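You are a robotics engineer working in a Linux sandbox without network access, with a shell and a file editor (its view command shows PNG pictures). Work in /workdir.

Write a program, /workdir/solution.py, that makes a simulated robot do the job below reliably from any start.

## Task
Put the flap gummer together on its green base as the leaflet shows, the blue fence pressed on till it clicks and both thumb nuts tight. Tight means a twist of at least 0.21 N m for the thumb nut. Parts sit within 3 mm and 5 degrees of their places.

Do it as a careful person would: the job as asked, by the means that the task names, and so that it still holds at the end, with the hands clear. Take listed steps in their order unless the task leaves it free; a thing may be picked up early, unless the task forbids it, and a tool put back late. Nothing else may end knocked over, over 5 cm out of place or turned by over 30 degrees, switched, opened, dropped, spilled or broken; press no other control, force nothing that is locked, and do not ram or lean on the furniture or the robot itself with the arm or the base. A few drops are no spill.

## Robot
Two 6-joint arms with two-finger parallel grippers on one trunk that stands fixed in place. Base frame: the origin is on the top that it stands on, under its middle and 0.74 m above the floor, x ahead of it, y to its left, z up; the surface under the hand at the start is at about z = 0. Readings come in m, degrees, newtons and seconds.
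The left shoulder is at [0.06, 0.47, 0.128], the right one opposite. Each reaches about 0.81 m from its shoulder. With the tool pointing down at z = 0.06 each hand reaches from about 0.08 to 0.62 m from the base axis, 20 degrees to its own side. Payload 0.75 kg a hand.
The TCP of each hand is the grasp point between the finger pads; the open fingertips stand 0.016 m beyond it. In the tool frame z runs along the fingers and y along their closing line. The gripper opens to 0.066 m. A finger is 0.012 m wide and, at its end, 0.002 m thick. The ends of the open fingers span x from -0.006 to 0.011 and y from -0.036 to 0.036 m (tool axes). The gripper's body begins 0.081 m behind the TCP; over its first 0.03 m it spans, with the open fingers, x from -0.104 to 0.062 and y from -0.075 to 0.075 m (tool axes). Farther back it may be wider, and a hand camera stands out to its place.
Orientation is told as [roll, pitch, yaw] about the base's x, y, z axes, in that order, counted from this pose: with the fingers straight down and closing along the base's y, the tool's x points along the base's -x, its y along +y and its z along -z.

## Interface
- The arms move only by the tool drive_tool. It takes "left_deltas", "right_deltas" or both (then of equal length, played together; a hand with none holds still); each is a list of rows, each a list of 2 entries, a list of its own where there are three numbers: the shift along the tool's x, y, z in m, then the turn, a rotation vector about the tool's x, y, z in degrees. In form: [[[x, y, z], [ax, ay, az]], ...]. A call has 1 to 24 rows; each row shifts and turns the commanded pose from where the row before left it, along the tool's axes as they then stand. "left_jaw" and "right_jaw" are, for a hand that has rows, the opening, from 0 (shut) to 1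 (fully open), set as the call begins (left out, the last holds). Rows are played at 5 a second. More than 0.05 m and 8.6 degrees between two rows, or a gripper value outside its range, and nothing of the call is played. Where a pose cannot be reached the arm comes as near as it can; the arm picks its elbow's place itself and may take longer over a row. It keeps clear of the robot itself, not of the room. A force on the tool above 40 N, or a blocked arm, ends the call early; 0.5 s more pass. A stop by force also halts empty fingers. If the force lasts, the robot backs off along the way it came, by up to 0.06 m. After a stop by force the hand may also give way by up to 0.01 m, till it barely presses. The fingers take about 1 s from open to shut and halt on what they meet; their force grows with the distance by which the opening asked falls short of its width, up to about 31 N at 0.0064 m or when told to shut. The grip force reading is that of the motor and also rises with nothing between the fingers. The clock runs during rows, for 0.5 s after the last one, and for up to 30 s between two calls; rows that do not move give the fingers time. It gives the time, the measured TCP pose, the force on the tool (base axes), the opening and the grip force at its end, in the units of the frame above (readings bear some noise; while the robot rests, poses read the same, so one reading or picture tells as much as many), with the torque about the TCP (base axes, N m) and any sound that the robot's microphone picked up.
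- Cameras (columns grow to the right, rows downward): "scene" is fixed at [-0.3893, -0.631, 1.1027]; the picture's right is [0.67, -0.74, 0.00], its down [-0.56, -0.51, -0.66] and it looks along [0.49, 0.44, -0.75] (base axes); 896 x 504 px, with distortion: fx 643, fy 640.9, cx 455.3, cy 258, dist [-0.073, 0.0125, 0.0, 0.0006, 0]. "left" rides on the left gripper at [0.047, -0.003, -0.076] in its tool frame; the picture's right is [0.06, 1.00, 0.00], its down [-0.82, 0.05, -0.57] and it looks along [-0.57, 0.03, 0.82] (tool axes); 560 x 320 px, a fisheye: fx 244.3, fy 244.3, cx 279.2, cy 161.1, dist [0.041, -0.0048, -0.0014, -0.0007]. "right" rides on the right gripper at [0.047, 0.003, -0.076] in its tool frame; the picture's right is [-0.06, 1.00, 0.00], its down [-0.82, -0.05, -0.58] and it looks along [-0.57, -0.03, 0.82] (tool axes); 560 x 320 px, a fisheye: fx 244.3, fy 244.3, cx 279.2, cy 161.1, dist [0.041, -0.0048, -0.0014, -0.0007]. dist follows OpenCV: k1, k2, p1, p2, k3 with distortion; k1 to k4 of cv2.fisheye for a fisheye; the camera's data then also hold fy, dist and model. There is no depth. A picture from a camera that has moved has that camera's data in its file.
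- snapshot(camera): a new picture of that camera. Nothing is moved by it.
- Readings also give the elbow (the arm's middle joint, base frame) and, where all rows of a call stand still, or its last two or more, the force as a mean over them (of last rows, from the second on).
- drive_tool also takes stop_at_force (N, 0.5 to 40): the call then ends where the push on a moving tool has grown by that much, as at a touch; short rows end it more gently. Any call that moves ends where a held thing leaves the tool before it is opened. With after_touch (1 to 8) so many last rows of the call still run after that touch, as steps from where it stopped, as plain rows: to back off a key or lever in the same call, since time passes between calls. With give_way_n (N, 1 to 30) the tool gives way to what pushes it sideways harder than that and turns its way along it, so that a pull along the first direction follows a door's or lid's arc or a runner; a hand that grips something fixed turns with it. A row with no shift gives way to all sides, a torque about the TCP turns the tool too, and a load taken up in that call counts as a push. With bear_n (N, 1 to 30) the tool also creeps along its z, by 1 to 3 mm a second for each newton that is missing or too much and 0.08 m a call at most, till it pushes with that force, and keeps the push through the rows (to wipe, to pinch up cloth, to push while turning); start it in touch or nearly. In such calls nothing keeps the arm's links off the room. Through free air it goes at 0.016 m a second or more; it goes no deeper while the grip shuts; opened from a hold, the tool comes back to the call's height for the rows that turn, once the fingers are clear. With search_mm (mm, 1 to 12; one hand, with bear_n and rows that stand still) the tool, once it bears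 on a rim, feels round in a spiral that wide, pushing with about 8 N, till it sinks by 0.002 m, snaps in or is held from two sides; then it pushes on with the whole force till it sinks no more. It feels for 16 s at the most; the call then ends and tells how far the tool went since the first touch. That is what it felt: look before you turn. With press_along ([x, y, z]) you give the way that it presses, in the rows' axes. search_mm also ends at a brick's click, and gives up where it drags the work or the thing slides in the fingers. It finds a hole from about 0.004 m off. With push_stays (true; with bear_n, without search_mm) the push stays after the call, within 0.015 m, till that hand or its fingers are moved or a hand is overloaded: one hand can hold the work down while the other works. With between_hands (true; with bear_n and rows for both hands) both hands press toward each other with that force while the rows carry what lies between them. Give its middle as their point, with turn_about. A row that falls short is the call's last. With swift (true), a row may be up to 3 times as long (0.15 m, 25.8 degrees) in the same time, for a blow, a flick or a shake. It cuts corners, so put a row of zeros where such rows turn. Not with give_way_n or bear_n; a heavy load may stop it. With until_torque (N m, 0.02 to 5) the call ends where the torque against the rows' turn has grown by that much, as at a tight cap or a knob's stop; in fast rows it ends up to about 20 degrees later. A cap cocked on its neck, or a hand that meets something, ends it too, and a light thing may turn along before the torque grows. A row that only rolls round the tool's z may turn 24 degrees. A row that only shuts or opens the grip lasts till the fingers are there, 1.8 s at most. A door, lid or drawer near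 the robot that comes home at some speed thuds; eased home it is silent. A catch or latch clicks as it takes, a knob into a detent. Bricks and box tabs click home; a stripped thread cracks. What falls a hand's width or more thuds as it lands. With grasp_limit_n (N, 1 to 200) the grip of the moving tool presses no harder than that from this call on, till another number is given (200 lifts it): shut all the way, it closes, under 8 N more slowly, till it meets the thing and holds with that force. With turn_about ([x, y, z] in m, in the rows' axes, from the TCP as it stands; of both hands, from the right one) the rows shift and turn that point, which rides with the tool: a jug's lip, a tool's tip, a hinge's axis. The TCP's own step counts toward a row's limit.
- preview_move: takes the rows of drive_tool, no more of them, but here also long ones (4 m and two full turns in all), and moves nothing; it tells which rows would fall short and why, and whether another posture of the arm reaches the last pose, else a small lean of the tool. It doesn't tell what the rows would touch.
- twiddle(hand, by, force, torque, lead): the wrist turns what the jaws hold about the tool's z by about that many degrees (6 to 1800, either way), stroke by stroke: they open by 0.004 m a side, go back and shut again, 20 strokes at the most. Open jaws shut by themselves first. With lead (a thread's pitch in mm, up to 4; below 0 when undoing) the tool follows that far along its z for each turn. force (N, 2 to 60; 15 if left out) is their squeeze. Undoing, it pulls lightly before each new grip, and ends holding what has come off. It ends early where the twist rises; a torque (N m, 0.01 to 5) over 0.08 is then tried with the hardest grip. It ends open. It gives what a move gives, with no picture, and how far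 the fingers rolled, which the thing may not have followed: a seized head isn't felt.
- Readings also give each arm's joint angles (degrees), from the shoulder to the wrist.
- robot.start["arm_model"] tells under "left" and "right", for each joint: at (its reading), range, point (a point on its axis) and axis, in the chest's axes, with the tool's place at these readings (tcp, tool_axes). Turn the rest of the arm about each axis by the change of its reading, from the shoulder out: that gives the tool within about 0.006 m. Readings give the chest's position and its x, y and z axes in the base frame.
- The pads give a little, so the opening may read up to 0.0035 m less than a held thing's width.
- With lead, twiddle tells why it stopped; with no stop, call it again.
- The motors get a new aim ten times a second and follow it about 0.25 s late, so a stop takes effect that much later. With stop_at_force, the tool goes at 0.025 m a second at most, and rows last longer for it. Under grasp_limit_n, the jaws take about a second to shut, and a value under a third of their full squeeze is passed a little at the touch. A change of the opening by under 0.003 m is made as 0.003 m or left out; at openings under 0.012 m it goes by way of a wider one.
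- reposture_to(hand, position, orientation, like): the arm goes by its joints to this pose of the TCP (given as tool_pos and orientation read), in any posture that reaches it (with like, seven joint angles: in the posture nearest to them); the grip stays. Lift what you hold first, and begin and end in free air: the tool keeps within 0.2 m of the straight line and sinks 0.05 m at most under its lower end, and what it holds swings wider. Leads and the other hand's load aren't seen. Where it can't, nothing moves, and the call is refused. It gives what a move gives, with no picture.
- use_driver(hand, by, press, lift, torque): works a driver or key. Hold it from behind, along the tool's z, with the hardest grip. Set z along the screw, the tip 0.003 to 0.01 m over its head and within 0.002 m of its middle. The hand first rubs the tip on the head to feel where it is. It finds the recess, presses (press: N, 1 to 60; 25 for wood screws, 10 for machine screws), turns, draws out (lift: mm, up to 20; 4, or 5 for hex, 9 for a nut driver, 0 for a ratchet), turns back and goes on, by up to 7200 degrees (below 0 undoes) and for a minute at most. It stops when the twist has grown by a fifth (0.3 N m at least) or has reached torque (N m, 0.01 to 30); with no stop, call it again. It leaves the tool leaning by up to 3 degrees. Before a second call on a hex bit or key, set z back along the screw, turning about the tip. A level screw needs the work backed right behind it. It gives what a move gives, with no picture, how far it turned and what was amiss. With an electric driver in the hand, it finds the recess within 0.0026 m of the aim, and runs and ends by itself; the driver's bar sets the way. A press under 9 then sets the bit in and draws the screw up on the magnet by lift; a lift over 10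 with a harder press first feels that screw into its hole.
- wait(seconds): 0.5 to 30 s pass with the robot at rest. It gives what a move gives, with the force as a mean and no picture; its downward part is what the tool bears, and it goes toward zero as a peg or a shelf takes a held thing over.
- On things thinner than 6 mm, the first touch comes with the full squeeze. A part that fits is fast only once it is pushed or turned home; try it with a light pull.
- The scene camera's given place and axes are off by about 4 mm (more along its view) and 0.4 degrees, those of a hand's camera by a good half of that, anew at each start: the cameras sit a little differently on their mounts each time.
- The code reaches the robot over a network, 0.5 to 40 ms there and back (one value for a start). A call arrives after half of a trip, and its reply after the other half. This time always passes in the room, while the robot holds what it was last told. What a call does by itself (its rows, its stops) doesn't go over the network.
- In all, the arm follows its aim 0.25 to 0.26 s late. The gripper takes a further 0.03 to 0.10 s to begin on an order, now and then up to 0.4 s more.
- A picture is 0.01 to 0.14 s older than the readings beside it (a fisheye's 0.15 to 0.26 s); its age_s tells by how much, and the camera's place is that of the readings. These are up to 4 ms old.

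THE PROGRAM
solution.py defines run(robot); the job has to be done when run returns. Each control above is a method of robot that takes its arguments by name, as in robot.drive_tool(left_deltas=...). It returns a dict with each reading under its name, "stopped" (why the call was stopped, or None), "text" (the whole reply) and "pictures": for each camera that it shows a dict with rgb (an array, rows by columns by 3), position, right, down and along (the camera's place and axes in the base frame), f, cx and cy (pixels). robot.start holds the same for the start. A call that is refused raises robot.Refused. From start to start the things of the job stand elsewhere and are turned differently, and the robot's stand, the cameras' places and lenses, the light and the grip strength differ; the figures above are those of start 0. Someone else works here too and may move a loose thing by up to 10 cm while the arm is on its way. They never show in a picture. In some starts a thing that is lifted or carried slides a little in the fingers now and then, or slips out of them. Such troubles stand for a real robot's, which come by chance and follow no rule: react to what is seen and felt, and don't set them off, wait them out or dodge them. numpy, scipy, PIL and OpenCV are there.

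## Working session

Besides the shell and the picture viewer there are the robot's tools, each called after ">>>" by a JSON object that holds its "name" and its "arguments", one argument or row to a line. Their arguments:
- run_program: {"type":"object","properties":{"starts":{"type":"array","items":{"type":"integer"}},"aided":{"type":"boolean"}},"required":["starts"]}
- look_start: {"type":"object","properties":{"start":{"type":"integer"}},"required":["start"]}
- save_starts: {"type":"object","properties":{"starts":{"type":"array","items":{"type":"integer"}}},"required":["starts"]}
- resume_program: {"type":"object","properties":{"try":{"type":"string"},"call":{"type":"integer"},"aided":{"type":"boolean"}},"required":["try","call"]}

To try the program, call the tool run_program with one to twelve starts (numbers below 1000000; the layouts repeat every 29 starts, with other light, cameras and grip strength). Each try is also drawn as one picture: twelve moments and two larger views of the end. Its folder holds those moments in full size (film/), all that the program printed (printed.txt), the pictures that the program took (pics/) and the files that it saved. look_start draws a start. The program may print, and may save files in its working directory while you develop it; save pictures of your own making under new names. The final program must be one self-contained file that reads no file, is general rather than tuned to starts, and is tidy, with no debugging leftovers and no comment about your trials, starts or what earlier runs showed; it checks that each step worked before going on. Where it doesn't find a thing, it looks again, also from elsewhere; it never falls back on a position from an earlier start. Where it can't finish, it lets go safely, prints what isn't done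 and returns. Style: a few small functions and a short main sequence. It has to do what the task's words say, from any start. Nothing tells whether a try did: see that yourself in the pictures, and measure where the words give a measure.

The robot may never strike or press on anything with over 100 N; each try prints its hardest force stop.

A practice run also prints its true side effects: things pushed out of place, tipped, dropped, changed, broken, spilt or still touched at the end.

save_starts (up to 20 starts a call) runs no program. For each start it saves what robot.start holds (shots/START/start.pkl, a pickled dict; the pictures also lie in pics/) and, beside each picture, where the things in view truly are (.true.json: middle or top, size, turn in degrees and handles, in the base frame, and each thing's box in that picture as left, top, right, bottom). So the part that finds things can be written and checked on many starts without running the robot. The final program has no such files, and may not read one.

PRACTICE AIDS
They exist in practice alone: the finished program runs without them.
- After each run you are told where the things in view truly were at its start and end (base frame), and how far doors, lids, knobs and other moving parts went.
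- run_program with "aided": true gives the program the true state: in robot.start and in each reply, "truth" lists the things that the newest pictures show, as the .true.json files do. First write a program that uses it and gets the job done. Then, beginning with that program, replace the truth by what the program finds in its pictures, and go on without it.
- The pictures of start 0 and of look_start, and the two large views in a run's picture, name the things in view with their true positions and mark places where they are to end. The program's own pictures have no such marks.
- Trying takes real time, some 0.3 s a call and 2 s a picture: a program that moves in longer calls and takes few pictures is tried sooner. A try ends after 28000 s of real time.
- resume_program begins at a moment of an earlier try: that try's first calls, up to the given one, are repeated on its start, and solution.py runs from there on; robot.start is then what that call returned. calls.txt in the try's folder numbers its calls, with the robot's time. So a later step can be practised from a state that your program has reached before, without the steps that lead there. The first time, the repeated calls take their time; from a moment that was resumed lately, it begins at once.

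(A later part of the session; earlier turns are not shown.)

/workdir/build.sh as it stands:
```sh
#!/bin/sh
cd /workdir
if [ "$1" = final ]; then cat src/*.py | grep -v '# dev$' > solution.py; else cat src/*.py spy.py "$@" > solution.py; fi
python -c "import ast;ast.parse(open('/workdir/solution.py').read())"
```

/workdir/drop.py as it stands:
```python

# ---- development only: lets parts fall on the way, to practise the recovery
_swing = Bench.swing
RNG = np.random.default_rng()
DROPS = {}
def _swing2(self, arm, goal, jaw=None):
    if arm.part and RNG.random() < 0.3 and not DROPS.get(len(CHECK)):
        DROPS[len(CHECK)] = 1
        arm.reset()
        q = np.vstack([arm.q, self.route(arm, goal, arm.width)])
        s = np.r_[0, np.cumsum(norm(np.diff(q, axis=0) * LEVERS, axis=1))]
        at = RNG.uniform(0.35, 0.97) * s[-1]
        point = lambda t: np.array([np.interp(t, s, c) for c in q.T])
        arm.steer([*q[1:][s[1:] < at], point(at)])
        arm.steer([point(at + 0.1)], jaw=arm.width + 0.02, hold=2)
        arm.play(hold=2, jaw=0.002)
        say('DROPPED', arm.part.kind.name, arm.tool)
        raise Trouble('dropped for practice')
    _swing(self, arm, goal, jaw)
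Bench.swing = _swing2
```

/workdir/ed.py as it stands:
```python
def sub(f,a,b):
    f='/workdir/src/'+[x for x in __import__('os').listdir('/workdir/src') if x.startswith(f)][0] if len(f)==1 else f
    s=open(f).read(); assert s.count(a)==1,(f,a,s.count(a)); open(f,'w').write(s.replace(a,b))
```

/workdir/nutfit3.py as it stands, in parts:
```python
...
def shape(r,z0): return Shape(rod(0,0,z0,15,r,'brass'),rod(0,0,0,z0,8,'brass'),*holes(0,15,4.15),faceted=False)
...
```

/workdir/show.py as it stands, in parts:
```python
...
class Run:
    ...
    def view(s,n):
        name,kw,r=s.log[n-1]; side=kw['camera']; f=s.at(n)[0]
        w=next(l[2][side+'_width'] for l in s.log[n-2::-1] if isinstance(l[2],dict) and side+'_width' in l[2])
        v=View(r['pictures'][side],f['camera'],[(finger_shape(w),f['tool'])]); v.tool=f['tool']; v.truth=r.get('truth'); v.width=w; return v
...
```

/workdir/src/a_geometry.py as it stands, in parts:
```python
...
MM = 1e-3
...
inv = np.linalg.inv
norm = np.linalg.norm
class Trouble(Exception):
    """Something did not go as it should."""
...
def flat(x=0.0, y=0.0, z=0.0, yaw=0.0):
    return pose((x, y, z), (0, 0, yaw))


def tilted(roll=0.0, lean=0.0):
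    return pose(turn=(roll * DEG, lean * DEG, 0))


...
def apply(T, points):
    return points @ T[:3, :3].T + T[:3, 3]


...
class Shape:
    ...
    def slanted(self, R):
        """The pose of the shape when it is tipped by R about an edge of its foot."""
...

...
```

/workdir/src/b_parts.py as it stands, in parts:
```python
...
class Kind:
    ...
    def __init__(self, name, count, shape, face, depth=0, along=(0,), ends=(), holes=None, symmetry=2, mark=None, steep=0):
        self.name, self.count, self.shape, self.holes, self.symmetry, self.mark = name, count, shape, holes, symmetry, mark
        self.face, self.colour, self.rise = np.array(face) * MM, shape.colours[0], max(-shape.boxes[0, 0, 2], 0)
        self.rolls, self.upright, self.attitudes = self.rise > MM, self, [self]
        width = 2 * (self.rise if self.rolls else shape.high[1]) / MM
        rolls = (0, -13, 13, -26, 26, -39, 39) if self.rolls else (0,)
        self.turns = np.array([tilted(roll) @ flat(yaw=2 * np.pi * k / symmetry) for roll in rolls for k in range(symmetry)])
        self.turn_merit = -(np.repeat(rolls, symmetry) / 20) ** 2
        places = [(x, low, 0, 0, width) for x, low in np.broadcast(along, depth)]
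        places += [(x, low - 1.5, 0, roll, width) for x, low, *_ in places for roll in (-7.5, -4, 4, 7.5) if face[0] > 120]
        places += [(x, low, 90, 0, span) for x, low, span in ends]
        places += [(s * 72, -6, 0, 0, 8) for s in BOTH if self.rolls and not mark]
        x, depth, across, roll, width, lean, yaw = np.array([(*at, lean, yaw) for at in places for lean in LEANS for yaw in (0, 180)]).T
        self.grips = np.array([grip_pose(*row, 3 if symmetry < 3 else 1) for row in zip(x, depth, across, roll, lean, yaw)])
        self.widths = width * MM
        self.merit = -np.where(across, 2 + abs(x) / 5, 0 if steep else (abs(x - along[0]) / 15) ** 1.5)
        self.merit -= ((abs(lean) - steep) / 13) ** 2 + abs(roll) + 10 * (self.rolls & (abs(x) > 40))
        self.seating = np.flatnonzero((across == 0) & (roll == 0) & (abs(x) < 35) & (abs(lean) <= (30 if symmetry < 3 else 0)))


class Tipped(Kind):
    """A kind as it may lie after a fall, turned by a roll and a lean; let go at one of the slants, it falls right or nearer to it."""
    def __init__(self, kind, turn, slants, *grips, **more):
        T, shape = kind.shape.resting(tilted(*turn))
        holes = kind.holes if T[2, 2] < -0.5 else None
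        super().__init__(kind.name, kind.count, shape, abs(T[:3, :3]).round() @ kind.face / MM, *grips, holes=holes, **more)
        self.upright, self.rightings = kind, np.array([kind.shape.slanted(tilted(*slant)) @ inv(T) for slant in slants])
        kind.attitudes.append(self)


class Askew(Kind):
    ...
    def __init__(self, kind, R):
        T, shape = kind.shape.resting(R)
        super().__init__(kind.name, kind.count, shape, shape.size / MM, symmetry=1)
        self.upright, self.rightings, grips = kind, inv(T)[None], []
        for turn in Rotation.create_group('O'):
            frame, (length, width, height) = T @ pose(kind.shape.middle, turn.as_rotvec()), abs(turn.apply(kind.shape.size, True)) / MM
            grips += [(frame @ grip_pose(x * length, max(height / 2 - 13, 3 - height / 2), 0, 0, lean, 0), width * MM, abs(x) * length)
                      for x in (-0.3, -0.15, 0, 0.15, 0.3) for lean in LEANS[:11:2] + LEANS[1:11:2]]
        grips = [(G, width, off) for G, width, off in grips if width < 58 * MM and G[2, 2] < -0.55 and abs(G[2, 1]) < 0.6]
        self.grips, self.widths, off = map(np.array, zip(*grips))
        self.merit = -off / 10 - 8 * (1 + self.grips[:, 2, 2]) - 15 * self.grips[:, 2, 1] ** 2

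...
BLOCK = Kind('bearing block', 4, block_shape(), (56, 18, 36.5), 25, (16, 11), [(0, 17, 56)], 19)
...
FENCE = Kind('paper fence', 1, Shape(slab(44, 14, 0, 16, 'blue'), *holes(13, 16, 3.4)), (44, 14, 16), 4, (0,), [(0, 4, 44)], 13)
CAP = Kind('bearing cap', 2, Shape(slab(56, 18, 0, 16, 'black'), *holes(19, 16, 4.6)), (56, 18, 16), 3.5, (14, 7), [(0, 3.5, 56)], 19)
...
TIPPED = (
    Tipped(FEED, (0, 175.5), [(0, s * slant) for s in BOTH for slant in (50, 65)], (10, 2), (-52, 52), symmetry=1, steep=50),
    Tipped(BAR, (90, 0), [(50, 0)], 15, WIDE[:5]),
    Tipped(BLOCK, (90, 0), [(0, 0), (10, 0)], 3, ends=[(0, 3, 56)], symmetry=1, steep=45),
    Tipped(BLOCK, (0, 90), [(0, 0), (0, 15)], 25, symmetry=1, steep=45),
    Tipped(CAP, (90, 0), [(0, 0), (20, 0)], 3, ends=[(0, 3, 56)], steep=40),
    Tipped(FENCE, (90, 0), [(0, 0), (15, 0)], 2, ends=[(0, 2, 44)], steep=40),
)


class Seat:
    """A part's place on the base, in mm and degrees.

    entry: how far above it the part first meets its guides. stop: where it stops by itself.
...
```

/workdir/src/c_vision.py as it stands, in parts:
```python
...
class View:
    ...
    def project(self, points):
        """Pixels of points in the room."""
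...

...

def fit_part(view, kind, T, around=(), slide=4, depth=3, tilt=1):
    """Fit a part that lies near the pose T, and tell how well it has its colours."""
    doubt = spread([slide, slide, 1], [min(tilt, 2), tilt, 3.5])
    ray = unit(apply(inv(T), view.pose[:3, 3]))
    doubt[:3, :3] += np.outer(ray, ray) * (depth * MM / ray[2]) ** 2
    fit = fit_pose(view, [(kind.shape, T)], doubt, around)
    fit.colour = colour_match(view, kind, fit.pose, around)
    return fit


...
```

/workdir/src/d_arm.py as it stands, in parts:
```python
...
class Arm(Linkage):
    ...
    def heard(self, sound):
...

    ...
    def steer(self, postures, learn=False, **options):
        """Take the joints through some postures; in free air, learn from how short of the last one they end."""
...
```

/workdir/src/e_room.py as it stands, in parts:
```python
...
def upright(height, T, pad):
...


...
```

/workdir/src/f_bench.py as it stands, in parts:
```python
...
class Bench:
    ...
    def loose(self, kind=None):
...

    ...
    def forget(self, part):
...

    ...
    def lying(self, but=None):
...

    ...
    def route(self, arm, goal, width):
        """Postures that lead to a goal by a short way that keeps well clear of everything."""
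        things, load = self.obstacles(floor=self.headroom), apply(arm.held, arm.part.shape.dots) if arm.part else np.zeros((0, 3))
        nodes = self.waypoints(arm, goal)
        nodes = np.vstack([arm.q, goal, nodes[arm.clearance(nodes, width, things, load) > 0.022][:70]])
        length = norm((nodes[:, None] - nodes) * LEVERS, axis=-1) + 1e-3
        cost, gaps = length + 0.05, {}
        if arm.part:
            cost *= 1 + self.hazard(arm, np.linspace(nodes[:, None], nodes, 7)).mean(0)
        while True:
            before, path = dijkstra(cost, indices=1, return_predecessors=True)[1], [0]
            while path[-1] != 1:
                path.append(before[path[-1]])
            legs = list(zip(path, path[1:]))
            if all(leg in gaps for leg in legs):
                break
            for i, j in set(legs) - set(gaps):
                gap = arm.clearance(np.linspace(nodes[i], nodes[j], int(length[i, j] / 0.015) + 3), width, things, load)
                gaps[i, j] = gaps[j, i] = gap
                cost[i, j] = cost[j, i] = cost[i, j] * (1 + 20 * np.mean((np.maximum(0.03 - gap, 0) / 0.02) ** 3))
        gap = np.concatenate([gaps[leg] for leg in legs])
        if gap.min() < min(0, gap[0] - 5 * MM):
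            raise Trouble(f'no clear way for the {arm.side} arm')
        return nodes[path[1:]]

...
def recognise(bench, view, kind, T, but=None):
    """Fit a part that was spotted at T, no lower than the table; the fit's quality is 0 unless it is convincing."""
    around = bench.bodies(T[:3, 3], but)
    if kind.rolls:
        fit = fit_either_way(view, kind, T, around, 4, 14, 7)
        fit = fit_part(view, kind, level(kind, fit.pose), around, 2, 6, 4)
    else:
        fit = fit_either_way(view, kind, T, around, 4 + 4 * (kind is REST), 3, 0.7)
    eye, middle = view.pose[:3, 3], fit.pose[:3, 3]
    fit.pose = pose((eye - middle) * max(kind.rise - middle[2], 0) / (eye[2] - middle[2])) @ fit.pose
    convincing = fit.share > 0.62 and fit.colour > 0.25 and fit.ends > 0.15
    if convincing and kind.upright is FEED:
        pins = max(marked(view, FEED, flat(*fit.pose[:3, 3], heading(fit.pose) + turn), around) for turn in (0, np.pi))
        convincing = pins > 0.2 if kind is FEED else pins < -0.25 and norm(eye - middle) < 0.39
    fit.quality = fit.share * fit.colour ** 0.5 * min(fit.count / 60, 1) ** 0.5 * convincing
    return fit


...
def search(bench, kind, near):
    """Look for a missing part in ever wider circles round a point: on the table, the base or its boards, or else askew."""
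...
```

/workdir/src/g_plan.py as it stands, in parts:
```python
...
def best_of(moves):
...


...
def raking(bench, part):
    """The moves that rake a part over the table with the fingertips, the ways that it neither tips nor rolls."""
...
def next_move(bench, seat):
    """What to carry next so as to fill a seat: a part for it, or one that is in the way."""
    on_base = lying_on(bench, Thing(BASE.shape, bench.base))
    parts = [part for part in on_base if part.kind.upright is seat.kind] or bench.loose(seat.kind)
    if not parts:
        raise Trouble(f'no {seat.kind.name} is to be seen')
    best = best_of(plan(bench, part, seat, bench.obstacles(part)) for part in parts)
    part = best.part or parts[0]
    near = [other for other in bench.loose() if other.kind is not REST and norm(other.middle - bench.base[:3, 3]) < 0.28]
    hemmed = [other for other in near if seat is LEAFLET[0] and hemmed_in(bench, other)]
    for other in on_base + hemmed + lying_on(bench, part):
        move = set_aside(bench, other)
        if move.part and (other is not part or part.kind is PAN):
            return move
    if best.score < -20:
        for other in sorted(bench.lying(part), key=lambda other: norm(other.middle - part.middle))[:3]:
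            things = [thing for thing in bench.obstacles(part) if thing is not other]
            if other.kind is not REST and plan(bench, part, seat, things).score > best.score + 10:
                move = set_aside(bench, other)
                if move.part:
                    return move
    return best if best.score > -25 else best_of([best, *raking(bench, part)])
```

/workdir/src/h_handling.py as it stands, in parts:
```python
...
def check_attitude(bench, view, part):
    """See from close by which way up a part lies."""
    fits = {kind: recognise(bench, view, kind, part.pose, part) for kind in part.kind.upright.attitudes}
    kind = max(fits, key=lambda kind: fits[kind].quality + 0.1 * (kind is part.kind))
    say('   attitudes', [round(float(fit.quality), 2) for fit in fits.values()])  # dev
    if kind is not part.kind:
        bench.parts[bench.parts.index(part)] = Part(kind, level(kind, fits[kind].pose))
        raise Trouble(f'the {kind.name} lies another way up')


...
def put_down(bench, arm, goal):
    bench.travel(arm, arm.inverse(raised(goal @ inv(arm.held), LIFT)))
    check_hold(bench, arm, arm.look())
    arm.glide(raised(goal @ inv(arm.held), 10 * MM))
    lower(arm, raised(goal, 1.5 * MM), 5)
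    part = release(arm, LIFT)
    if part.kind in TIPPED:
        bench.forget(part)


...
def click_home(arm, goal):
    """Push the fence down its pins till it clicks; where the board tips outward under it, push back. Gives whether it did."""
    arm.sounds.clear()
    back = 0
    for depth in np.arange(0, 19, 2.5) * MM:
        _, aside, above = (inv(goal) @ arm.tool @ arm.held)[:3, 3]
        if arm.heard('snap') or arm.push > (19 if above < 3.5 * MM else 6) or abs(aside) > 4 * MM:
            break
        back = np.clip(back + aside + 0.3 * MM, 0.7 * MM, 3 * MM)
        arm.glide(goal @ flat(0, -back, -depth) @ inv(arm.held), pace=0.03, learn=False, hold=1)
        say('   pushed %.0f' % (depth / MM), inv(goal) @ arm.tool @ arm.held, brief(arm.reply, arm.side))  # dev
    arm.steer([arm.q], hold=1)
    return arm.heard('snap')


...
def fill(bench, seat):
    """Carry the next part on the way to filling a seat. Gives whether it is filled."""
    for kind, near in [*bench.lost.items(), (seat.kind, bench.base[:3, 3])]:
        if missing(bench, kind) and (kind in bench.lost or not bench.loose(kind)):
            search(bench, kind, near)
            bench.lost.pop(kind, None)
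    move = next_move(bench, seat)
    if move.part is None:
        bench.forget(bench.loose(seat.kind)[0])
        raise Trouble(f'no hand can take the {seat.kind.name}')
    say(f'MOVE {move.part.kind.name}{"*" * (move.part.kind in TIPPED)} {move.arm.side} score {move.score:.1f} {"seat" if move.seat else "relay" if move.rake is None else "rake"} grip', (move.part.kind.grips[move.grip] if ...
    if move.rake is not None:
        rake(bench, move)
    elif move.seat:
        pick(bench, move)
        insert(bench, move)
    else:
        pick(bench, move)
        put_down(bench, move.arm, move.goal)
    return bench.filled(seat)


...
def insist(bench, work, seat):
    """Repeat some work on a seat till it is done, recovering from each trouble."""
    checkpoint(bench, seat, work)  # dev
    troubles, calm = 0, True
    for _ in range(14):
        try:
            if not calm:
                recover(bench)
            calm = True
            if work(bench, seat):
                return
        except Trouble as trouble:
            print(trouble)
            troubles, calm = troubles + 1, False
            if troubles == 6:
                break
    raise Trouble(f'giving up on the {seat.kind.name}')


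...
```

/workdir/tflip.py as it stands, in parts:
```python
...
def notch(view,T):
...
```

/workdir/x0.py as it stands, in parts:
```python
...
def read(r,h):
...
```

```bash
cd /workdir && for r in 052_start134 052_start140; do echo == $r; grep -n -E "pushed|MOVE paper" runs/$r/printed.txt | head -24 | cut -c1-170; done; echo; python - <<'E'
import glob,re
for f in sorted(glob.glob('/workdir/runs/0[45]*/printed.txt')):
    L=open(f).read().split('\n'); seq=[];cur=[]
    for l in L:
        m=re.search(r'pushed (\d+) \[(\S+) (\S+) (\S+) .*F \[\S+ \S+ (\S+)\](.*)',l)
        if m: cur.append((float(m[4]),float(m[5]),'snap' in m[6]))
        elif cur and '!!' not in l: seq.append(cur);cur=[]
    if seq: print(f.split('/')[3],[ (min(c[0] for c in s),max(c[1] for c in s),any(c[2] for c in s)) for s in seq])
E
```

```text
== 052_start134
207: 302 MOVE paper fence right score -5.3 relay grip [-0.7 0.0 21.4 | 20.4 0.0 178.8] from [159.9 -149.0 0.0 | 0.0 0.0 136.3] to [389.3 28.2 0.0 | -0.0 -0.0 -117.0]
219: 331 MOVE paper fence* right score -4.2 relay grip [-0.0 -3.1 19.7 | 26.6 -26.6 87.1] from [402.0 20.3 0.0 | 0.0 0.0 5.1] to [254.9 -223.9 7.7 | -23.3 95.3 -124.2]
235: 366 MOVE paper fence right score -5.3 relay grip [-5.2 0.0 20.0 | -20.4 -0.0 178.8] from [260.4 -230.7 0.0 | 0.0 0.0 28.8] to [397.0 12.6 0.0 | 0.0 0.0 94.8]
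242: 381 MOVE paper fence right score -5.7 relay grip [-0.7 0.0 21.4 | 20.4 0.0 178.8] from [260.5 -162.4 0.0 | 0.0 0.0 28.8] to [393.6 31.1 0.0 | -0.0 -0.0 -107.1]
258: 408 MOVE paper fence left score -0.5 seat grip [3.0 0.0 20.0 | 0.0 0.0 0.0] from [394.3 31.7 -1.8 | -0.0 -0.0 -107.1] to [193.4 56.2 62.0 | 0.0 0.0 0.1]
275: 430    pushed 0 [0.5 0.5 1.5 | -0.4 -0.1 -0.0] F [1.5, -5.3, -0.8] 
276: 431    pushed 2 [0.9 -0.4 -3.1 | -0.3 -0.1 -0.0] F [-1.5, 6.5, 0.5] 
277: 432    pushed 5 [0.9 -0.5 -3.2 | -0.2 -0.1 -0.0] F [-1.7, 8.8, 3.4] 
278: 433    pushed 8 [0.9 -0.5 -3.3 | -0.2 -0.2 0.1] F [0.4, 1.0, 13.4] 
279: 434    pushed 10 [0.9 -0.5 -3.4 | -0.3 -0.2 0.1] F [-0.3, 6.9, 14.4] 
280: 435    pushed 12 [0.9 -0.6 -3.5 | -0.5 -0.2 0.0] F [0.2, 5.1, 18.5] 
281: 436    pushed 15 [0.9 -0.5 -3.5 | -0.5 -0.3 0.1] F [-1.6, 10.5, 22.5] 
303: 454    pushed 0 [-0.5 -1.1 0.1 | 0.1 -0.1 0.2] F [1.2, -3.5, -0.2] 
304: 455    pushed 2 [-0.4 -0.9 -1.9 | -0.2 0.2 -0.0] F [-0.7, 1.2, 3.4] 
305: 456    pushed 5 [-0.3 -0.9 -2.5 | -0.4 -0.1 -0.1] F [-0.4, -0.8, 8.8] 
306: 457    pushed 8 [-0.3 -0.9 -2.5 | -0.4 -0.1 -0.1] F [-0.3, 2.1, 13.6] 
307: 458    pushed 10 [-0.3 -0.9 -2.5 | -0.5 -0.1 -0.1] F [-2.1, 3.5, 16.1] 
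308: 459    pushed 12 [-0.3 -0.9 -2.5 | -0.6 -0.1 -0.1] F [-3.3, 6.8, 18.4] 
309: 460    pushed 15 [-0.3 -0.9 -2.6 | -0.9 -0.2 -0.1] F [-2.1, 7.1, 21.5] 
315: 474 MOVE paper fence left score -0.3 seat grip [-3.0 0.0 20.0 | 0.0 0.0 180.0] from [268.0 424.0 -0.8 | 0.0 0.0 -34.2] to [193.4 56.2 62.0 | 0.0 0.0 0.1]
337: 499    pushed 0 [0.6 -0.2 -0.4 | 0.1 -0.0 0.1] F [0.9, -4.1, -0.4] 
338: 500    pushed 2 [0.2 -0.5 -2.5 | -0.1 0.1 0.1] F [0.3, 1.4, 2.1] 
339: 501    pushed 5 [0.7 -0.3 -4.0 | 0.1 -0.2 0.2] F [0.4, 2.9, 3.3] 
340: 502    pushed 8 [0.6 -0.4 -4.4 | -0.2 0.1 -0.1] F [0.2, 0.8, 11.6] 
== 052_start140
209: 308 MOVE paper fence right score -4.9 relay grip [5.2 0.0 20.0 | 0.0 13.0 0.0] from [177.7 -263.3 0.0 | 0.0 0.0 109.7] to [176.5 3.7 0.0 | 0.0 0.0 7.7]
223: 333 MOVE paper fence left score -0.6 seat grip [4.0 0.0 20.1 | 0.0 6.0 0.0] from [175.6 4.2 0.8 | 0.0 0.0 7.9] to [260.3 108.3 62.0 | 0.0 0.0 -0.8]
234: 361 MOVE paper fence left score -5.5 relay grip [0.0 3.0 20.0 | 0.0 0.0 90.0] from [171.7 95.6 0.0 | 0.0 0.0 20.9] to [180.3 52.8 0.0 | 0.0 0.0 -75.5]
249: 385 MOVE paper fence left score -0.2 seat grip [3.0 0.0 20.0 | 0.0 0.0 0.0] from [179.1 51.5 -0.6 | 0.0 0.0 -75.6] to [260.3 108.3 62.0 | 0.0 0.0 -0.8]
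268: 406    pushed 0 [0.2 -1.0 -0.3 | -0.1 -0.2 0.0] F [2.2, -6.0, -1.4] 
269: 407    pushed 2 [0.2 -1.1 -1.5 | -0.3 -0.1 -0.1] F [0.6, -0.6, 3.9] 
270: 408    pushed 5 [0.3 -1.0 -1.7 | -0.3 -0.1 -0.1] F [-0.5, 1.9, 9.6] 
271: 409    pushed 8 [0.3 -1.0 -1.7 | -0.3 -0.1 -0.1] F [0.0, 3.0, 13.8] 
272: 410    pushed 10 [0.3 -1.0 -1.8 | -0.4 -0.2 -0.1] F [-1.9, 3.0, 15.7] 
273: 411    pushed 12 [0.3 -1.0 -1.7 | -0.5 -0.3 -0.1] F [-1.6, 4.2, 19.3] 
282: 418    pushed 0 [-0.4 -0.7 -0.5 | 0.1 0.0 -0.2] F [2.5, -5.0, -0.1] 
283: 419    pushed 2 [-0.5 -0.5 -2.0 | -0.2 0.1 0.1] F [-0.1, -0.7, 2.4] 
284: 420    pushed 5 [-0.5 -0.4 -2.3 | -0.2 0.1 0.1] F [-1.1, 1.3, 9.2] 
285: 421    pushed 8 [-0.5 -0.4 -2.4 | -0.3 0.1 0.1] F [-1.1, 2.3, 12.4] 
286: 422    pushed 10 [-0.5 -0.7 -2.4 | -0.3 0.0 0.1] F [-1.7, 3.7, 16.4] 
287: 423    pushed 12 [-0.4 -0.8 -2.4 | -0.4 -0.1 0.0] F [-2.7, 4.7, 18.4] 
288: 424    pushed 15 [-0.3 -0.9 -2.7 | -0.5 -0.2 0.0] F [-3.1, 6.2, 22.5] 
297: 431    pushed 0 [-0.4 -0.7 0.1 | 0.3 0.1 -0.0] F [2.8, -4.7, -0.8] 
298: 432    pushed 2 [-0.4 -0.6 -2.2 | 0.1 0.0 -0.1] F [0.5, -2.4, 5.2] 
299: 433    pushed 5 [-0.4 -0.8 -2.3 | -0.1 0.2 0.2] F [-1.2, -0.4, 9.3] 
300: 434    pushed 8 [-0.4 -0.8 -2.2 | -0.2 0.1 0.2] F [-0.2, 0.5, 12.1] 
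301: 435    pushed 10 [-0.4 -1.0 -2.3 | -0.2 0.1 0.1] F [-1.9, 3.5, 16.7] 
302: 436    pushed 12 [-0.3 -1.2 -2.3 | -0.4 -0.1 0.1] F [-1.7, 3.6, 18.4] 
303: 437    pushed 15 [-0.3 -1.4 -2.3 | -0.7 -0.2 -0.0] F [-3.8, 5.2, 22.2] 

043_start79 [(-3.6, 11.4, True)]
043_start83 [(-3.4, 11.5, True)]
043_start87 [(-3.4, 13.9, True)]
043_start88 [(-3.2, 16.3, True)]
043_start89 [(-3.1, 19.9, False), (-4.2, 23.7, False), (-4.2, 19.5, False), (-3.8, 26.2, False), (-3.7, 21.7, False), (-3.4, 22.9, False), (-3.5, 19.9, False), (-3.8, 24.2, False), (-3.6, 19.7, False), (-4.2, 19.2, False), (-4.3, 24.3, False), (-4.5, 23.0, False), (-4.7, 22.4, False), (-4.4, 20.8, False), (-4.2, 19.4, False), (-4.2, 22.3, False), (-4.6, 21.0, False), (-5.0, 26.5, False)]
043_start90 [(-3.5, 10.4, True)]
043_start91 [(-2.4, 11.4, True)]
043_start92 [(-4.2, 14.6, True)]
043_start93 [(-2.3, 14.0, True)]
043_start94 [(-2.9, 11.5, True)]
050_start110 [(-3.0, 11.5, True)]
050_start111 [(-3.5, 12.3, True)]
050_start112 [(-3.6, 10.7, True)]
050_start113 [(-3.2, 15.8, True)]
050_start114 [(-3.7, 13.4, True)]
050_start115 [(-3.7, 17.6, True)]
050_start116 [(-2.7, 9.5, True)]
050_start117 [(-2.8, 13.7, True)]
050_start118 [(-3.0, 8.7, True)]
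050_start119 [(-3.2, 12.0, True)]
050_start121 [(-3.6, 16.1, True)]
051_start119 [(-4.1, 11.2, True)]
051_start120 [(-4.2, 13.4, True)]
051_start122 [(-2.5, 11.5, True)]
051_start123 [(-3.4, 11.8, True)]
051_start124 [(-4.8, 13.8, True)]
051_start125 [(-2.7, 10.0, True)]
051_start126 [(-2.4, 13.1, True)]
051_start127 [(-2.8, 13.1, True)]
051_start128 [(-4.1, 12.5, True)]
051_start129 [(-3.0, 6.0, True)]
051_start130 [(-3.2, 11.3, True)]
051_start131 [(-1.9, 12.2, True)]
052_start133 [(-3.7, 15.0, True)]
052_start134 [(-3.5, 22.5, False), (-2.6, 21.5, False), (-4.6, 19.4, False), (-6.9, 15.4, False), (-5.6, 17.5, False), (-4.5, 19.6, False), (-5.5, 18.1, False)]
052_start135 [(-4.3, 15.0, True)]
052_start137 [(-3.4, 11.8, True)]
052_start138 [(-4.1, 12.6, True)]
052_start139 [(-3.4, 10.8, True)]
052_start140 [(-1.8, 19.3, False), (-2.7, 22.5, False), (-2.3, 22.2, False), (-3.4, 19.8, False), (-3.2, 21.5, False), (-3.6, 20.5, False), (-4.0, 19.2, False), (-3.9, 20.8, False), (-3.2, 19.3, False), (-3.7, 19.9, False), (-3.7, 20.4, False), (-3.8, 19.7, False), (-3.3, 22.2, False), (-3.7, 21.6, False), (-3.1, 22.2, False)]
052_start141 [(-3.9, 11.2, True)]
052_start142 [(-3.3, 11.4, True)]
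052_start143 [(-3.1, 12.0, True)]
```

```bash
cd /workdir && cp -r src src_old14 && python - <<'E'
from ed import sub
sub('b', """self.rolls, self.upright, self.attitudes = self.rise > MM, self, [self]""",
 """self.rolls, self.upright, self.attitudes, self.lies = self.rise > MM, self, [self], np.eye(4)""")
sub('b', """        self.upright, self.rightings = kind, np.array([kind.shape.slanted(tilted(*slant)) @ inv(T) for slant in slants])
        kind.attitudes.append(self)
""", """        self.upright, self.lies = kind, T
        self.rightings = np.array([kind.shape.slanted(tilted(*slant)) @ inv(T) for slant in slants])
""")
sub('b', """        self.upright, self.rightings, grips = kind, inv(T)[None], []
""", """        self.upright, grips = kind, []
        self.rightings = np.array([lying.lies @ flat(yaw=yaw) @ inv(T) for lying in kind.attitudes for yaw in (0, np.pi)])
""")
sub('b', "abs(G[2, 1]) < 0.6]", "abs(G[2, 1]) < 0.45]")
sub('b', """    Tipped(CAP, (90, 0),""", """    Tipped(BLOCK, (180, 0), [(90, 0), (-90, 0)], 17, ends=[(0, 17, 56)], steep=45),
    Tipped(CAP, (90, 0),""")
sub('b', """ends=[(0, 2, 44)], steep=40),
)
""", """ends=[(0, 2, 44)], steep=40),
)
for tipped in TIPPED:
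    tipped.upright.attitudes.append(tipped)
# Upside down the fence looks the same, but it does not click.
OVERTURNED = Tipped(FENCE, (180, 0), [(90, 0), (-90, 0)], 4, ends=[(0, 4, 44)], steep=40)
""")
sub('c', """def fit_part(view""", '''def notched(view, T):
    """Whether the top of a bearing block shows the shade of its notch."""
    x = np.linspace(-12, 12, 25)
    pixels = view.project(apply(T, np.stack(np.meshgrid(x, (-4, 0, 4), 36.5), -1)[:, :, 0] * MM))
    light = cv2.remap(view.image, pixels.astype(np.float32), None, cv2.INTER_LINEAR).mean((0, 2))
    return light[abs(x) < 6.5].min() < 0.85 * light[abs(x) > 8.5].mean()


def fit_part(view''')
sub('f', """    fit.quality = fit.share""", """    if convincing and kind.upright is BLOCK and kind.holes and norm(eye - middle) < 0.23:
        convincing = notched(view, fit.pose) == (kind is BLOCK)
    fit.quality = fit.share""")
sub('f', """            raise Trouble(f'no clear way for the {arm.side} arm')""", """            arm.setbacks.append(goal)
            raise Trouble(f'no clear way for the {arm.side} arm')""")
sub('g', """    return best if best.score > -25 else best_of([best, *raking(bench, part)])""",
"""    best = best if best.score > -25 else best_of([best, *raking(bench, part)])
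    if best.part is None:
        bench.forget(part)
        raise Trouble(f'no hand can take the {seat.kind.name}')
    return best""")
sub('h', """    if move.part is None:
        bench.forget(bench.loose(seat.kind)[0])
        raise Trouble(f'no hand can take the {seat.kind.name}')
""", "")
sub('h', "for kind in part.kind.upright.attitudes}", "for kind in (*part.kind.upright.attitudes, part.kind)}")
sub('h', """    if part.kind in TIPPED:
        bench.forget(part)""", """    if goal[2, 2] < 0.99 or isinstance(part.kind, Askew):
        bench.forget(part)""")
sub('h', """    arm.steer([arm.q], hold=1)
    return arm.heard('snap')""", """    pressed = arm.push > 19
    arm.steer([arm.q], hold=1)
    if pressed and arm.part.stray and not arm.heard('snap'):
        arm.part.kind = OVERTURNED
        raise Trouble('the paper fence does not click, so it may have fallen upside down')
    return arm.heard('snap')""")
sub('h', """    for _ in range(14):
        try:
            if not calm:""", """    for _ in range(24):
        try:
            if not calm:""")
sub('h', """        except Trouble as trouble:
            print(trouble)
            troubles, calm""", """        except (Trouble, ValueError) as trouble:
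            print(trouble)
            troubles, calm""")
sub('h', """            return
        except Trouble as trouble:
            print(trouble)""", """            return
        except (Trouble, ValueError) as trouble:
            print(trouble)""")
sub('h', """{"*" * (move.part.kind in TIPPED)}""", """{"*" * (move.part.kind is not move.part.kind.upright)}""")
E
grep -n "TIPPED" src/*.py; python task2.py | grep -E "^\(|->"
```

```text
src/b_parts.py:153:TIPPED = (
src/b_parts.py:162:for tipped in TIPPED:
('052_start132', 134) rel [-13.  -4.  39.] axes [[-0.84, 0.37, 0.39], [0.42, -0.01, 0.91], [0.33, 0.93, -0.15]]
   -> -14.8 ('left', np.float64(0.037), array([ 0.13, -0.2 , -0.97]), 'upright')
('052_start137', 127) rel [-70. 118.  19.] axes [[-0.89, 0.44, -0.12], [0.01, -0.25, -0.97], [-0.46, -0.86, 0.22]]
   -> -3.0 ('left', np.float64(0.037), array([ 0.01, -0.25, -0.97]), 'upright')
('052_start137', 998) rel [ 31. -24.  70.] axes [[0.01, -1.0, 0.02], [0.53, -0.01, -0.85], [0.85, 0.02, 0.53]]
   -> -inf None
('052_start143', 455) rel [-37.  24.  77.] axes [[0.93, 0.01, -0.38], [-0.02, 1.0, -0.01], [0.38, 0.02, 0.93]]
   -> -2.0 ('left', np.float64(0.018), array([-0.04, -0.01, -1.  ]), 'upright')
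('051_start130', 396) rel [ 29. -22.  69.] axes [[0.01, -1.0, 0.02], [-0.66, 0.01, 0.75], [-0.75, -0.02, -0.66]]
   -> -inf None
('052_start136', 147) rel [-51. 213.  42.] axes [[0.68, 0.73, -0.09], [-0.73, 0.64, -0.24], [-0.11, 0.23, 0.97]]
   -> -3.1 ('left', np.float64(0.052), array([ 0.26, -0.06, -0.96]), 'upright')
```

```bash
cd /workdir && sed -i 's/RNG.random() < 0.3 and/RNG.random() < 0.2 and/' drop.py && python - <<'E'
s=open('/workdir/spy.py').read()
print('TIPPED' in s)
E
./build.sh drop.py
```

```text
True
```

>>> {"name": "run_program", "arguments": {
  "starts": [144,145,146,147,148,149,150,151,152,153,154,155],
  "aided": true
}}

```text
start 144: the program ran to its end; ended at 1549 s after 987 calls; force stops 0; side effects: none; picture: runs/053_start144/film.png
truly, at the start (base frame, m): paste pan middle [0.46, 0.285, 0.011], turned 52.0 degrees; bearing block middle [0.207, -0.334, 0.018], turned -162.0 degrees; bearing block middle [0.208, -0.166, 0.018], turned 66.0 degrees; bearing block middle [0.135, 0.064, 0.018], turned -180.0 degrees; bearing block middle [0.344, -0.233, 0.018], turned 23.0 degrees; gumming roller middle [0.209, 0.257, 0.03], turned -85.0 degrees; rubber roller middle [0.031, 0.276, 0.018], turned 154.0 degrees; feed board middle [0.361, 0.357, 0.01], turned 92.0 degrees; delivery board middle [0.577, 0.425, 0.005], turned 39.0 degrees; bearing cap middle [0.399, -0.287, 0.008], turned 4.0 degrees; bearing cap middle [0.404, -0.17, 0.008], turned -150.0 degrees; tie bar middle [0.389, 0.108, 0.005], turned 118.0 degrees; paper fence middle [0.081, -0.179, 0.008], turned -69.0 degrees; thumb nut middle [0.275, -0.229, 0.008], turned 117.0 degrees; thumb nut middle [0.123, -0.106, 0.008], turned 103.0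 degrees; roller rest middle [0.244, 0.269, 0.018], turned -85.0 degrees
truly, at the end (base frame, m): paste pan middle [0.262, 0.0, 0.023], turned 90.0 degrees; bearing block middle [0.262, -0.072, 0.03], turned -90.0 degrees; bearing block middle [0.262, 0.072, 0.03], turned 90.0 degrees; bearing block middle [0.135, 0.064, 0.018], turned -180.0 degrees; bearing block middle [0.344, -0.233, 0.018], turned 23.0 degrees; gumming roller middle [0.262, -0.008, 0.044], turned -90.0 degrees; rubber roller middle [0.031, 0.276, 0.018], turned 154.0 degrees; feed board middle [0.202, 0.0, 0.062], turned -90.0 degrees; delivery board middle [0.322, 0.0, 0.057], turned 90.0 degrees; bearing cap middle [0.399, -0.287, 0.008], turned 4.0 degrees; bearing cap middle [0.404, -0.17, 0.008], turned -150.0 degrees; tie bar middle [0.389, 0.108, 0.005], turned 118.0 degrees; thumb nut middle [0.275, -0.229, 0.008], turned 117.0 degrees; letter g block middle [0.327, -0.425, 0.012], turned -83.0 degrees; letter f block middle [0.333, -0.49, 0.012], turned -92.0 degrees; blue spacer middle [0.227, -0.415, 0.01], turned -89.0 degrees
43    width 12.9 [-2.8 -0.0 -0.7 | -0.0 -1.3 -0.0]
 345    held 0.87 123 [-3.7 0.1 -0.6 | 0.0 -1.9 0.1]
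 349 DROPPED paper fence [202.6 67.0 182.0 | 178.9 0.5 -17.4]
dropped for practice
 498    askew 0.18 1 [222.5 32.1 33.9 | 27.9 114.4 -18.5]
 514    seems 1 0.40 [242.4 -402.8 0.0 | 0.0 0.0 82.3]
 517    borne out 0.00 [1.0 3.0 0.2 | -0.0 -0.0 1.9]
no paper fence is to be seen
no paper fence is to be seen
no paper fence is to be seen
 786    askew 0.47 1 [289.0 -170.7 123.2 | -54.0 -58.4 38.6]
 813    askew 0.43 1 [292.6 -163.4 127.6 | 24.9 13.2 -90.3]
no paper fence is to be seen
 891    askew 0.14 1 [221.2 30.3 28.1 | 83.5 3.9 60.1]
 918    askew 0.24 2 [230.3 34.0 29.6 | 87.1 -38.7 -115.7]
no paper fence is to be seen
giving up on the paper fence; not done: fill paper fence, fill bearing block, fill bearing block, fill rubber roller, fill bearing cap, fill bearing cap, fill tie bar, fill thumb nut, fill thumb nut, tighten thumb nut, tighten thumb nut
                                                                                                                                                                                                                                                                                                                                                                                                                                                                                                                                                                                                                                                                                                                                                                                                                                                                                                                                                                                                                                                                                                                                                                                                                                                                                                                                                                                                                                                                                                                                                            cpu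 223 calls 987 peak MB 368

start 145: the program ran to its end; ended at 5047 s after 2922 calls; force stops 8, the hardest at 63 N; side effects: none; picture: runs/053_start145/film.png
truly, at the start (base frame, m): paste pan middle [0.393, 0.221, 0.011], turned -101.0 degrees; bearing block middle [0.193, -0.211, 0.018], turned -76.0 degrees; bearing block middle [0.434, -0.018, 0.018], turned -172.0 degrees; bearing block middle [0.116, -0.027, 0.018], turned -172.0 degrees; bearing block middle [0.33, -0.198, 0.018], turned 66.0 degrees; gumming roller middle [0.589, 0.28, 0.028], turned -42.0 degrees; rubber roller middle [0.22, 0.276, 0.03], turned -100.0 degrees; feed board middle [0.31, 0.463, 0.01], turned -124.0 degrees; delivery board middle [0.579, 0.281, 0.005], turned -50.0 degrees; bearing cap middle [0.427, -0.218, 0.008], turned 86.0 degrees; bearing cap middle [0.037, -0.179, 0.008], turned -64.0 degrees; tie bar middle [0.498, 0.1, 0.005], turned -96.0 degrees; paper fence middle [0.375, -0.379, 0.008], turned -90.0 degrees; thumb nut middle [0.113, -0.206, 0.008], turned 162.0 degrees; thumb nut middle [0.294, -0.335, 0.008], turned -180.0 degrees; roller rest middle [0.184, 0.282, 0.018], turned -100.0 degrees
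truly, at the end (base frame, m): paste pan middle [0.312, -0.001, 0.023], turned -90.0 degrees; bearing block middle [0.312, -0.072, 0.067], turned 90.0 degrees; bearing block middle [0.311, 0.073, 0.03], turned -90.0 degrees; bearing block middle [0.312, 0.072, 0.068], turned 90.0 degrees; bearing block middle [0.311, -0.073, 0.03], turned -90.0 degrees; gumming roller middle [0.311, -0.007, 0.044], turned -90.0 degrees; rubber roller middle [0.313, -0.001, 0.081], turned -90.0 degrees; feed board middle [0.251, 0.0, 0.062], turned -90.0 degrees; delivery board middle [0.372, 0.001, 0.057], turned -90.0 degrees; bearing cap middle [0.312, 0.073, 0.095], turned -90.0 degrees; bearing cap middle [0.313, -0.072, 0.093], turned -89.0 degrees; tie bar middle [0.331, -0.001, 0.108], turned -90.0 degrees; paper fence middle [0.251, 0.058, 0.07], turned 90.0 degrees; thumb nut middle [0.331, -0.071, 0.121], turned 94.0 degrees; thumb nut middle [0.331, 0.072, 0.12], turned 112.0 degrees; letter g block middle [0.377, -0.425, 0.012], turned -83.0 degrees
8   stroke 140.0 0.05 0.03 False
2891    base 0.65 437 [-0.8 -1.1 -0.3 | -0.1 -0.4 0.5]
2891    nut 0.78 [0.4 0.6 -0.2 | -0.0 0.0 0.0] aim [0.5 -1.0 2.1 | -0.1 -0.2 0.0]
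2894   stroke 140.0 0.07 0.03 False
2897    base 0.62 424 [-1.3 -1.0 -0.4 | 0.0 -0.2 0.6]
2897    nut 0.77 [0.9 0.6 -0.6 | -0.0 0.0 -0.0] aim [-2.0 1.6 0.4 | -0.2 -0.3 0.0]
2900   stroke 140.0 0.08 0.0292 False
2903    base 0.66 436 [-0.6 -0.9 -0.5 | -0.1 -0.3 0.5]
2903    nut 0.78 [0.4 0.3 -0.2 | -0.0 0.0 0.0] aim [-0.1 -0.8 -0.3 | -0.1 -0.0 0.0]
2905   stroke 140.0 0.03 0.03 False
2908    base 0.65 434 [-1.3 -0.8 -0.4 | 0.1 -0.3 0.7]
2908    nut 0.77 [0.5 0.4 -0.0 | -0.0 0.0 0.0] aim [0.7 -1.2 1.2 | -0.1 0.0 -0.0]
2911   stroke 140.0 0.08 0.03 False
2914    base 0.67 467 [-1.9 -1.0 -0.5 | 0.0 -0.1 1.1]
2914    nut 0.80 [0.8 0.6 -0.1 | -0.0 0.1 0.0] aim [-0.9 1.3 0.1 | -0.1 -0.2 0.0]
2916    opened [0.5 -0.4 0.0 | 0.2 0.1 -0.0] 0.1
giving up on the thumb nut; not done: tighten thumb nut
                                                                                                                                                                                                                                                                                                                                                                                                                                                                                                                                                                                                                                                                                                                                                                                                                                                                                                                                                                                                                                                                                                                                                                                                                                                                                                                                                                                                                                                                                                                                                            cpu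 497 calls 2922 peak MB 343

start 146: the program ran to its end; ended at 1293 s after 918 calls; force stops 0; side effects: none; picture: runs/053_start146/film.png
truly, at the start (base frame, m): paste pan middle [0.343, 0.293, 0.011], turned -88.0 degrees; bearing block middle [0.255, -0.076, 0.018], turned -93.0 degrees; bearing block middle [0.408, -0.268, 0.018], turned -42.0 degrees; bearing block middle [0.072, -0.25, 0.018], turned 103.0 degrees; bearing block middle [0.417, 0.179, 0.018], turned 149.0 degrees; gumming roller middle [0.198, 0.361, 0.03], turned -86.0 degrees; rubber roller middle [0.1, 0.219, 0.018], turned 114.0 degrees; feed board middle [0.394, 0.505, 0.01], turned 66.0 degrees; bearing cap middle [0.446, 0.055, 0.008], turned 105.0 degrees; bearing cap middle [0.361, -0.107, 0.008], turned 25.0 degrees; tie bar middle [0.466, 0.318, 0.005], turned -121.0 degrees; paper fence middle [0.269, -0.172, 0.008], turned 136.0 degrees; thumb nut middle [0.399, -0.178, 0.008], turned -9.0 degrees; thumb nut middle [0.112, -0.1, 0.008], turned 113.0 degrees; leaflet middle [0.516, -0.52, 0.133], turned -90.0 degrees; letter e block middle [0.327, -0.455, 0.012], turned -92.0 degrees
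truly, at the end (base frame, m): paste pan middle [0.259, 0.1, 0.026], turned -91.0 degrees; bearing block middle [0.262, 0.171, 0.067], turned 90.0 degrees; bearing block middle [0.262, 0.028, 0.067], turned 90.0 degrees; bearing block middle [0.262, 0.028, 0.03], turned -90.0 degrees; bearing block middle [0.262, 0.172, 0.03], turned 90.0 degrees; gumming roller middle [0.262, 0.091, 0.044], turned -90.0 degrees; rubber roller middle [0.262, 0.099, 0.08], turned 90.0 degrees; feed board middle [0.202, 0.1, 0.062], turned -90.0 degrees; delivery board middle [0.322, 0.099, 0.057], turned -90.0 degrees; bearing cap middle [0.263, 0.172, 0.093], turned -90.0 degrees; bearing cap middle [0.262, 0.028, 0.093], turned -90.0 degrees; tie bar middle [0.281, 0.1, 0.106], turned -90.0 degrees; paper fence middle [0.203, 0.158, 0.07], turned -90.0 degrees; thumb nut middle [0.281, 0.172, 0.118], turned 174.0 degrees; thumb nut middle [0.281, 0.028, 0.118], turned -157.0 degrees; letter f block middle [0.333, -0.39, 0.012], turned -92.0 degrees
.4 | -0.0 0.1 -0.0] aim [1.6 0.2 3.8 | -0.1 -0.1 0.0]
 889 !! drive_tool F [0.8, -0.6, 2.5] {'stopped': 'stopped in row 20 (left hand): the torque grew by the amount asked; the commanded pose is now the measured one', 'stopped in row 20 (left hand)': 'the torque grew by the amount asked; the commanded pose is now the measured one'}
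 890   stroke 96.0 -0.04 0.0293 True
 891    opened [-0.1 -0.1 0.1 | 0.0 -0.0 -0.0] 0.2
 896 MOVE tighten nut left score 0 turn
 901    base 0.76 549 [0.1 -0.4 -0.2 | -0.2 -0.2 -0.0]
 901    nut 0.88 [0.2 -0.0 1.2 | 0.0 0.0 0.0] aim [1.2 0.1 24.3 | 0.5 0.7 0.0]
 903    base 0.76 517 [0.2 -0.2 -0.5 | -0.1 -0.2 0.1]
 903    nut 0.89 [0.1 0.0 0.9 | 0.0 0.1 0.0] aim [-0.0 -0.8 19.3 | 0.2 0.2 0.0]
 905    base 0.77 498 [0.0 0.1 -0.7 | -0.1 -0.1 0.1]
 905    nut 0.72 [0.0 0.1 0.7 | -0.0 0.0 0.0] aim [0.6 -0.3 -3.2 | 0.2 0.3 0.0]
 910   twists [0.22 0.28 0.41] idle 0.04 w 0.0293  31.5
 911    opened [-0.0 -0.1 -0.0 | 0.0 -0.0 0.1] 0.1
                                                                                                                                                                                                                                                                                                                                                                                                                                                                                                                                                                                                                                                                                                                                                                                                                                                                                                                                                                                                                                                                                                                                                                                                                                                                                                                                                                                                                                                                                                                                                            cpu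 104 calls 918 peak MB 382

start 147: the program ran to its end; ended at 1158 s after 826 calls; force stops 0; side effects: none; picture: runs/053_start147/film.png
truly, at the start (base frame, m): paste pan middle [0.418, 0.527, 0.011], turned 76.0 degrees; bearing block middle [0.1, 0.014, 0.018], turned -91.0 degrees; bearing block middle [0.15, 0.229, 0.018], turned 144.0 degrees; bearing block middle [0.168, -0.04, 0.018], turned -118.0 degrees; bearing block middle [0.412, -0.092, 0.018], turned 88.0 degrees; gumming roller middle [0.65, 0.426, 0.019], turned 49.0 degrees; rubber roller middle [0.263, 0.367, 0.018], turned -153.0 degrees; feed board middle [0.343, 0.667, 0.01], turned 22.0 degrees; delivery board middle [0.517, 0.565, 0.005], turned -96.0 degrees; bearing cap middle [0.484, -0.065, 0.008], turned -18.0 degrees; bearing cap middle [0.257, -0.007, 0.008], turned -99.0 degrees; tie bar middle [0.449, 0.299, 0.005], turned -107.0 degrees; paper fence middle [0.236, 0.072, 0.008], turned 4.0 degrees; thumb nut middle [0.154, 0.088, 0.008], turned -11.0 degrees; thumb nut middle [0.454, 0.067, 0.008], turned -129.0 degrees; roller rest middle [0.282, 0.485, 0.018], turned -90.0 degrees
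truly, at the end (base frame, m): paste pan middle [0.313, 0.2, 0.023], turned 90.0 degrees; bearing block middle [0.312, 0.273, 0.067], turned -90.0 degrees; bearing block middle [0.313, 0.272, 0.03], turned -90.0 degrees; bearing block middle [0.311, 0.128, 0.03], turned 89.0 degrees; bearing block middle [0.312, 0.128, 0.067], turned 90.0 degrees; gumming roller middle [0.312, 0.191, 0.044], turned -91.0 degrees; rubber roller middle [0.312, 0.201, 0.08], turned -90.0 degrees; feed board middle [0.252, 0.2, 0.062], turned -90.0 degrees; delivery board middle [0.372, 0.2, 0.057], turned -90.0 degrees; bearing cap middle [0.312, 0.128, 0.093], turned -90.0 degrees; bearing cap middle [0.312, 0.272, 0.093], turned 90.0 degrees; tie bar middle [0.33, 0.2, 0.106], turned -90.0 degrees; paper fence middle [0.253, 0.258, 0.07], turned -90.0 degrees; thumb nut middle [0.331, 0.272, 0.118], turned 53.0 degrees; thumb nut middle [0.331, 0.128, 0.118], turned -163.0 degrees; letter a block middle [0.383, -0.42, 0.012], turned -88.0 degrees
] aim [-0.5 -0.9 -1.8 | 0.0 0.3 0.0]
 793 !! drive_tool F [1.3, -2.6, 2.7] {'stopped': 'stopped in row 19 (left hand): the torque grew by the amount asked; the commanded pose is now the measured one', 'stopped in row 19 (left hand)': 'the torque grew by the amount asked; the commanded pose is now the measured one'}
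 794   stroke 84.0 0.0 0.0294 True
 795    opened [0.1 0.0 0.1 | -0.0 0.1 0.0] 0.1
 800 MOVE tighten nut left score 0 turn
 805    base 0.78 626 [0.5 0.3 -0.5 | 0.1 -0.4 -0.2]
 805    nut 0.82 [0.5 -0.1 0.7 | 0.0 0.0 0.0] aim [-0.0 2.8 27.7 | 0.0 0.3 0.0]
 807    base 0.69 507 [-0.2 0.6 -0.6 | 0.4 -0.3 0.1]
 807    nut 0.74 [0.3 -0.6 1.4 | 0.0 0.0 0.0] aim [-1.0 -0.9 17.1 | 0.1 0.1 0.0]
 809    base 0.67 491 [-0.3 0.9 -1.1 | 0.4 -0.4 0.0]
 809    nut 0.75 [0.4 -0.1 0.5 | 0.0 0.0 0.0] aim [-1.3 1.5 1.6 | 0.1 0.1 0.0]
 819   twists [0.24 0.12 0.04 0.23 0.18 0.31 0.35 0.45] idle 0.05 w 0.0294  21.7
 820    opened [-0.1 0.4 0.0 | -0.1 -0.0 1.0] 0.1
                                                                                                                                                                                                                                                                                                                                                                                                                                                                                                                                                                                                                                                                                                                                                                                                                                                                                                                                                                                                                                                                                                                                                                                                                                                                                                                                                                                                                                                                                                                                                            cpu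 119 calls 826 peak MB 352

start 148: the program ran to its end; ended at 1753 s after 1209 calls; force stops 0; side effects: none; picture: runs/053_start148/film.png
truly, at the start (base frame, m): paste pan middle [0.431, 0.348, 0.011], turned -67.0 degrees; bearing block middle [0.368, -0.224, 0.018], turned 123.0 degrees; bearing block middle [0.307, -0.134, 0.018], turned 129.0 degrees; bearing block middle [0.369, 0.199, 0.018], turned -146.0 degrees; bearing block middle [0.368, -0.285, 0.018], turned 97.0 degrees; gumming roller middle [0.254, 0.321, 0.03], turned -91.0 degrees; rubber roller middle [0.305, 0.503, 0.018], turned -4.0 degrees; feed board middle [0.07, 0.273, 0.01], turned -94.0 degrees; delivery board middle [0.476, 0.543, 0.005], turned 35.0 degrees; bearing cap middle [0.218, -0.157, 0.008], turned 69.0 degrees; bearing cap middle [0.451, -0.166, 0.008], turned 110.0 degrees; tie bar middle [0.599, 0.271, 0.005], turned -157.0 degrees; paper fence middle [0.118, -0.234, 0.008], turned -157.0 degrees; thumb nut middle [0.482, -0.092, 0.008], turned -122.0 degrees; thumb nut middle [0.467, 0.034, 0.008], turned -174.0 degrees; roller rest middle [0.29, 0.329, 0.018], turned -91.0 degrees
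truly, at the end (base frame, m): paste pan middle [0.313, 0.049, 0.023], turned -90.0 degrees; bearing block middle [0.312, -0.022, 0.067], turned -90.0 degrees; bearing block middle [0.312, -0.022, 0.03], turned -90.0 degrees; bearing block middle [0.313, 0.122, 0.03], turned 90.0 degrees; bearing block middle [0.312, 0.122, 0.067], turned 90.0 degrees; gumming roller middle [0.313, 0.042, 0.044], turned -90.0 degrees; rubber roller middle [0.312, 0.049, 0.08], turned -90.0 degrees; feed board middle [0.252, 0.05, 0.062], turned -90.0 degrees; delivery board middle [0.372, 0.049, 0.057], turned 90.0 degrees; bearing cap middle [0.312, 0.122, 0.093], turned -91.0 degrees; bearing cap middle [0.312, -0.022, 0.093], turned 90.0 degrees; tie bar middle [0.331, 0.05, 0.106], turned 90.0 degrees; paper fence middle [0.253, 0.108, 0.07], turned 90.0 degrees; thumb nut middle [0.331, -0.022, 0.118], turned -54.0 degrees; thumb nut middle [0.331, 0.122, 0.118], turned 112.0 degrees; letter g block middle [0.377, -0.375, 0.012], turned -83.0 degrees
3.1 0.4 1.2 | -0.1 -0.3 0.0]
1176 !! drive_tool F [0.7, 1.2, 0.5] {'stopped': 'stopped in row 19 (right hand): the torque grew by the amount asked; the commanded pose is now the measured one', 'stopped in row 19 (right hand)': 'the torque grew by the amount asked; the commanded pose is now the measured one'}
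1177   stroke 86.0 0.03 0.029 True
1178    opened [0.2 -0.0 0.1 | 0.0 0.1 0.0] 0.0
1183 MOVE tighten nut right score 0 turn
1188    base 0.84 607 [1.0 -0.1 0.3 | -0.1 -0.3 -0.1]
1188    nut 0.84 [0.5 0.3 -0.3 | -0.0 0.0 0.0] aim [0.1 -2.6 31.2 | -0.0 0.2 -0.0]
1190    base 0.88 611 [0.7 0.0 0.3 | -0.0 -0.3 -0.1]
1190    nut 0.78 [0.4 0.2 -0.5 | -0.0 0.0 0.0] aim [-1.0 0.3 20.7 | -0.3 -0.1 0.0]
1192    base 0.84 514 [0.1 -0.2 -0.4 | 0.0 -0.2 -0.1]
1192    nut 0.79 [0.8 0.0 0.1 | 0.0 0.0 0.0] aim [1.2 -0.3 -2.6 | 0.3 0.4 0.0]
1202   twists [0.23 0.28 0.25 0.16 0.1  0.24 0.37 0.35] idle 0.07 w 0.0294  33.1
1203    opened [0.2 -0.5 0.0 | 0.2 0.1 1.1] 0.0
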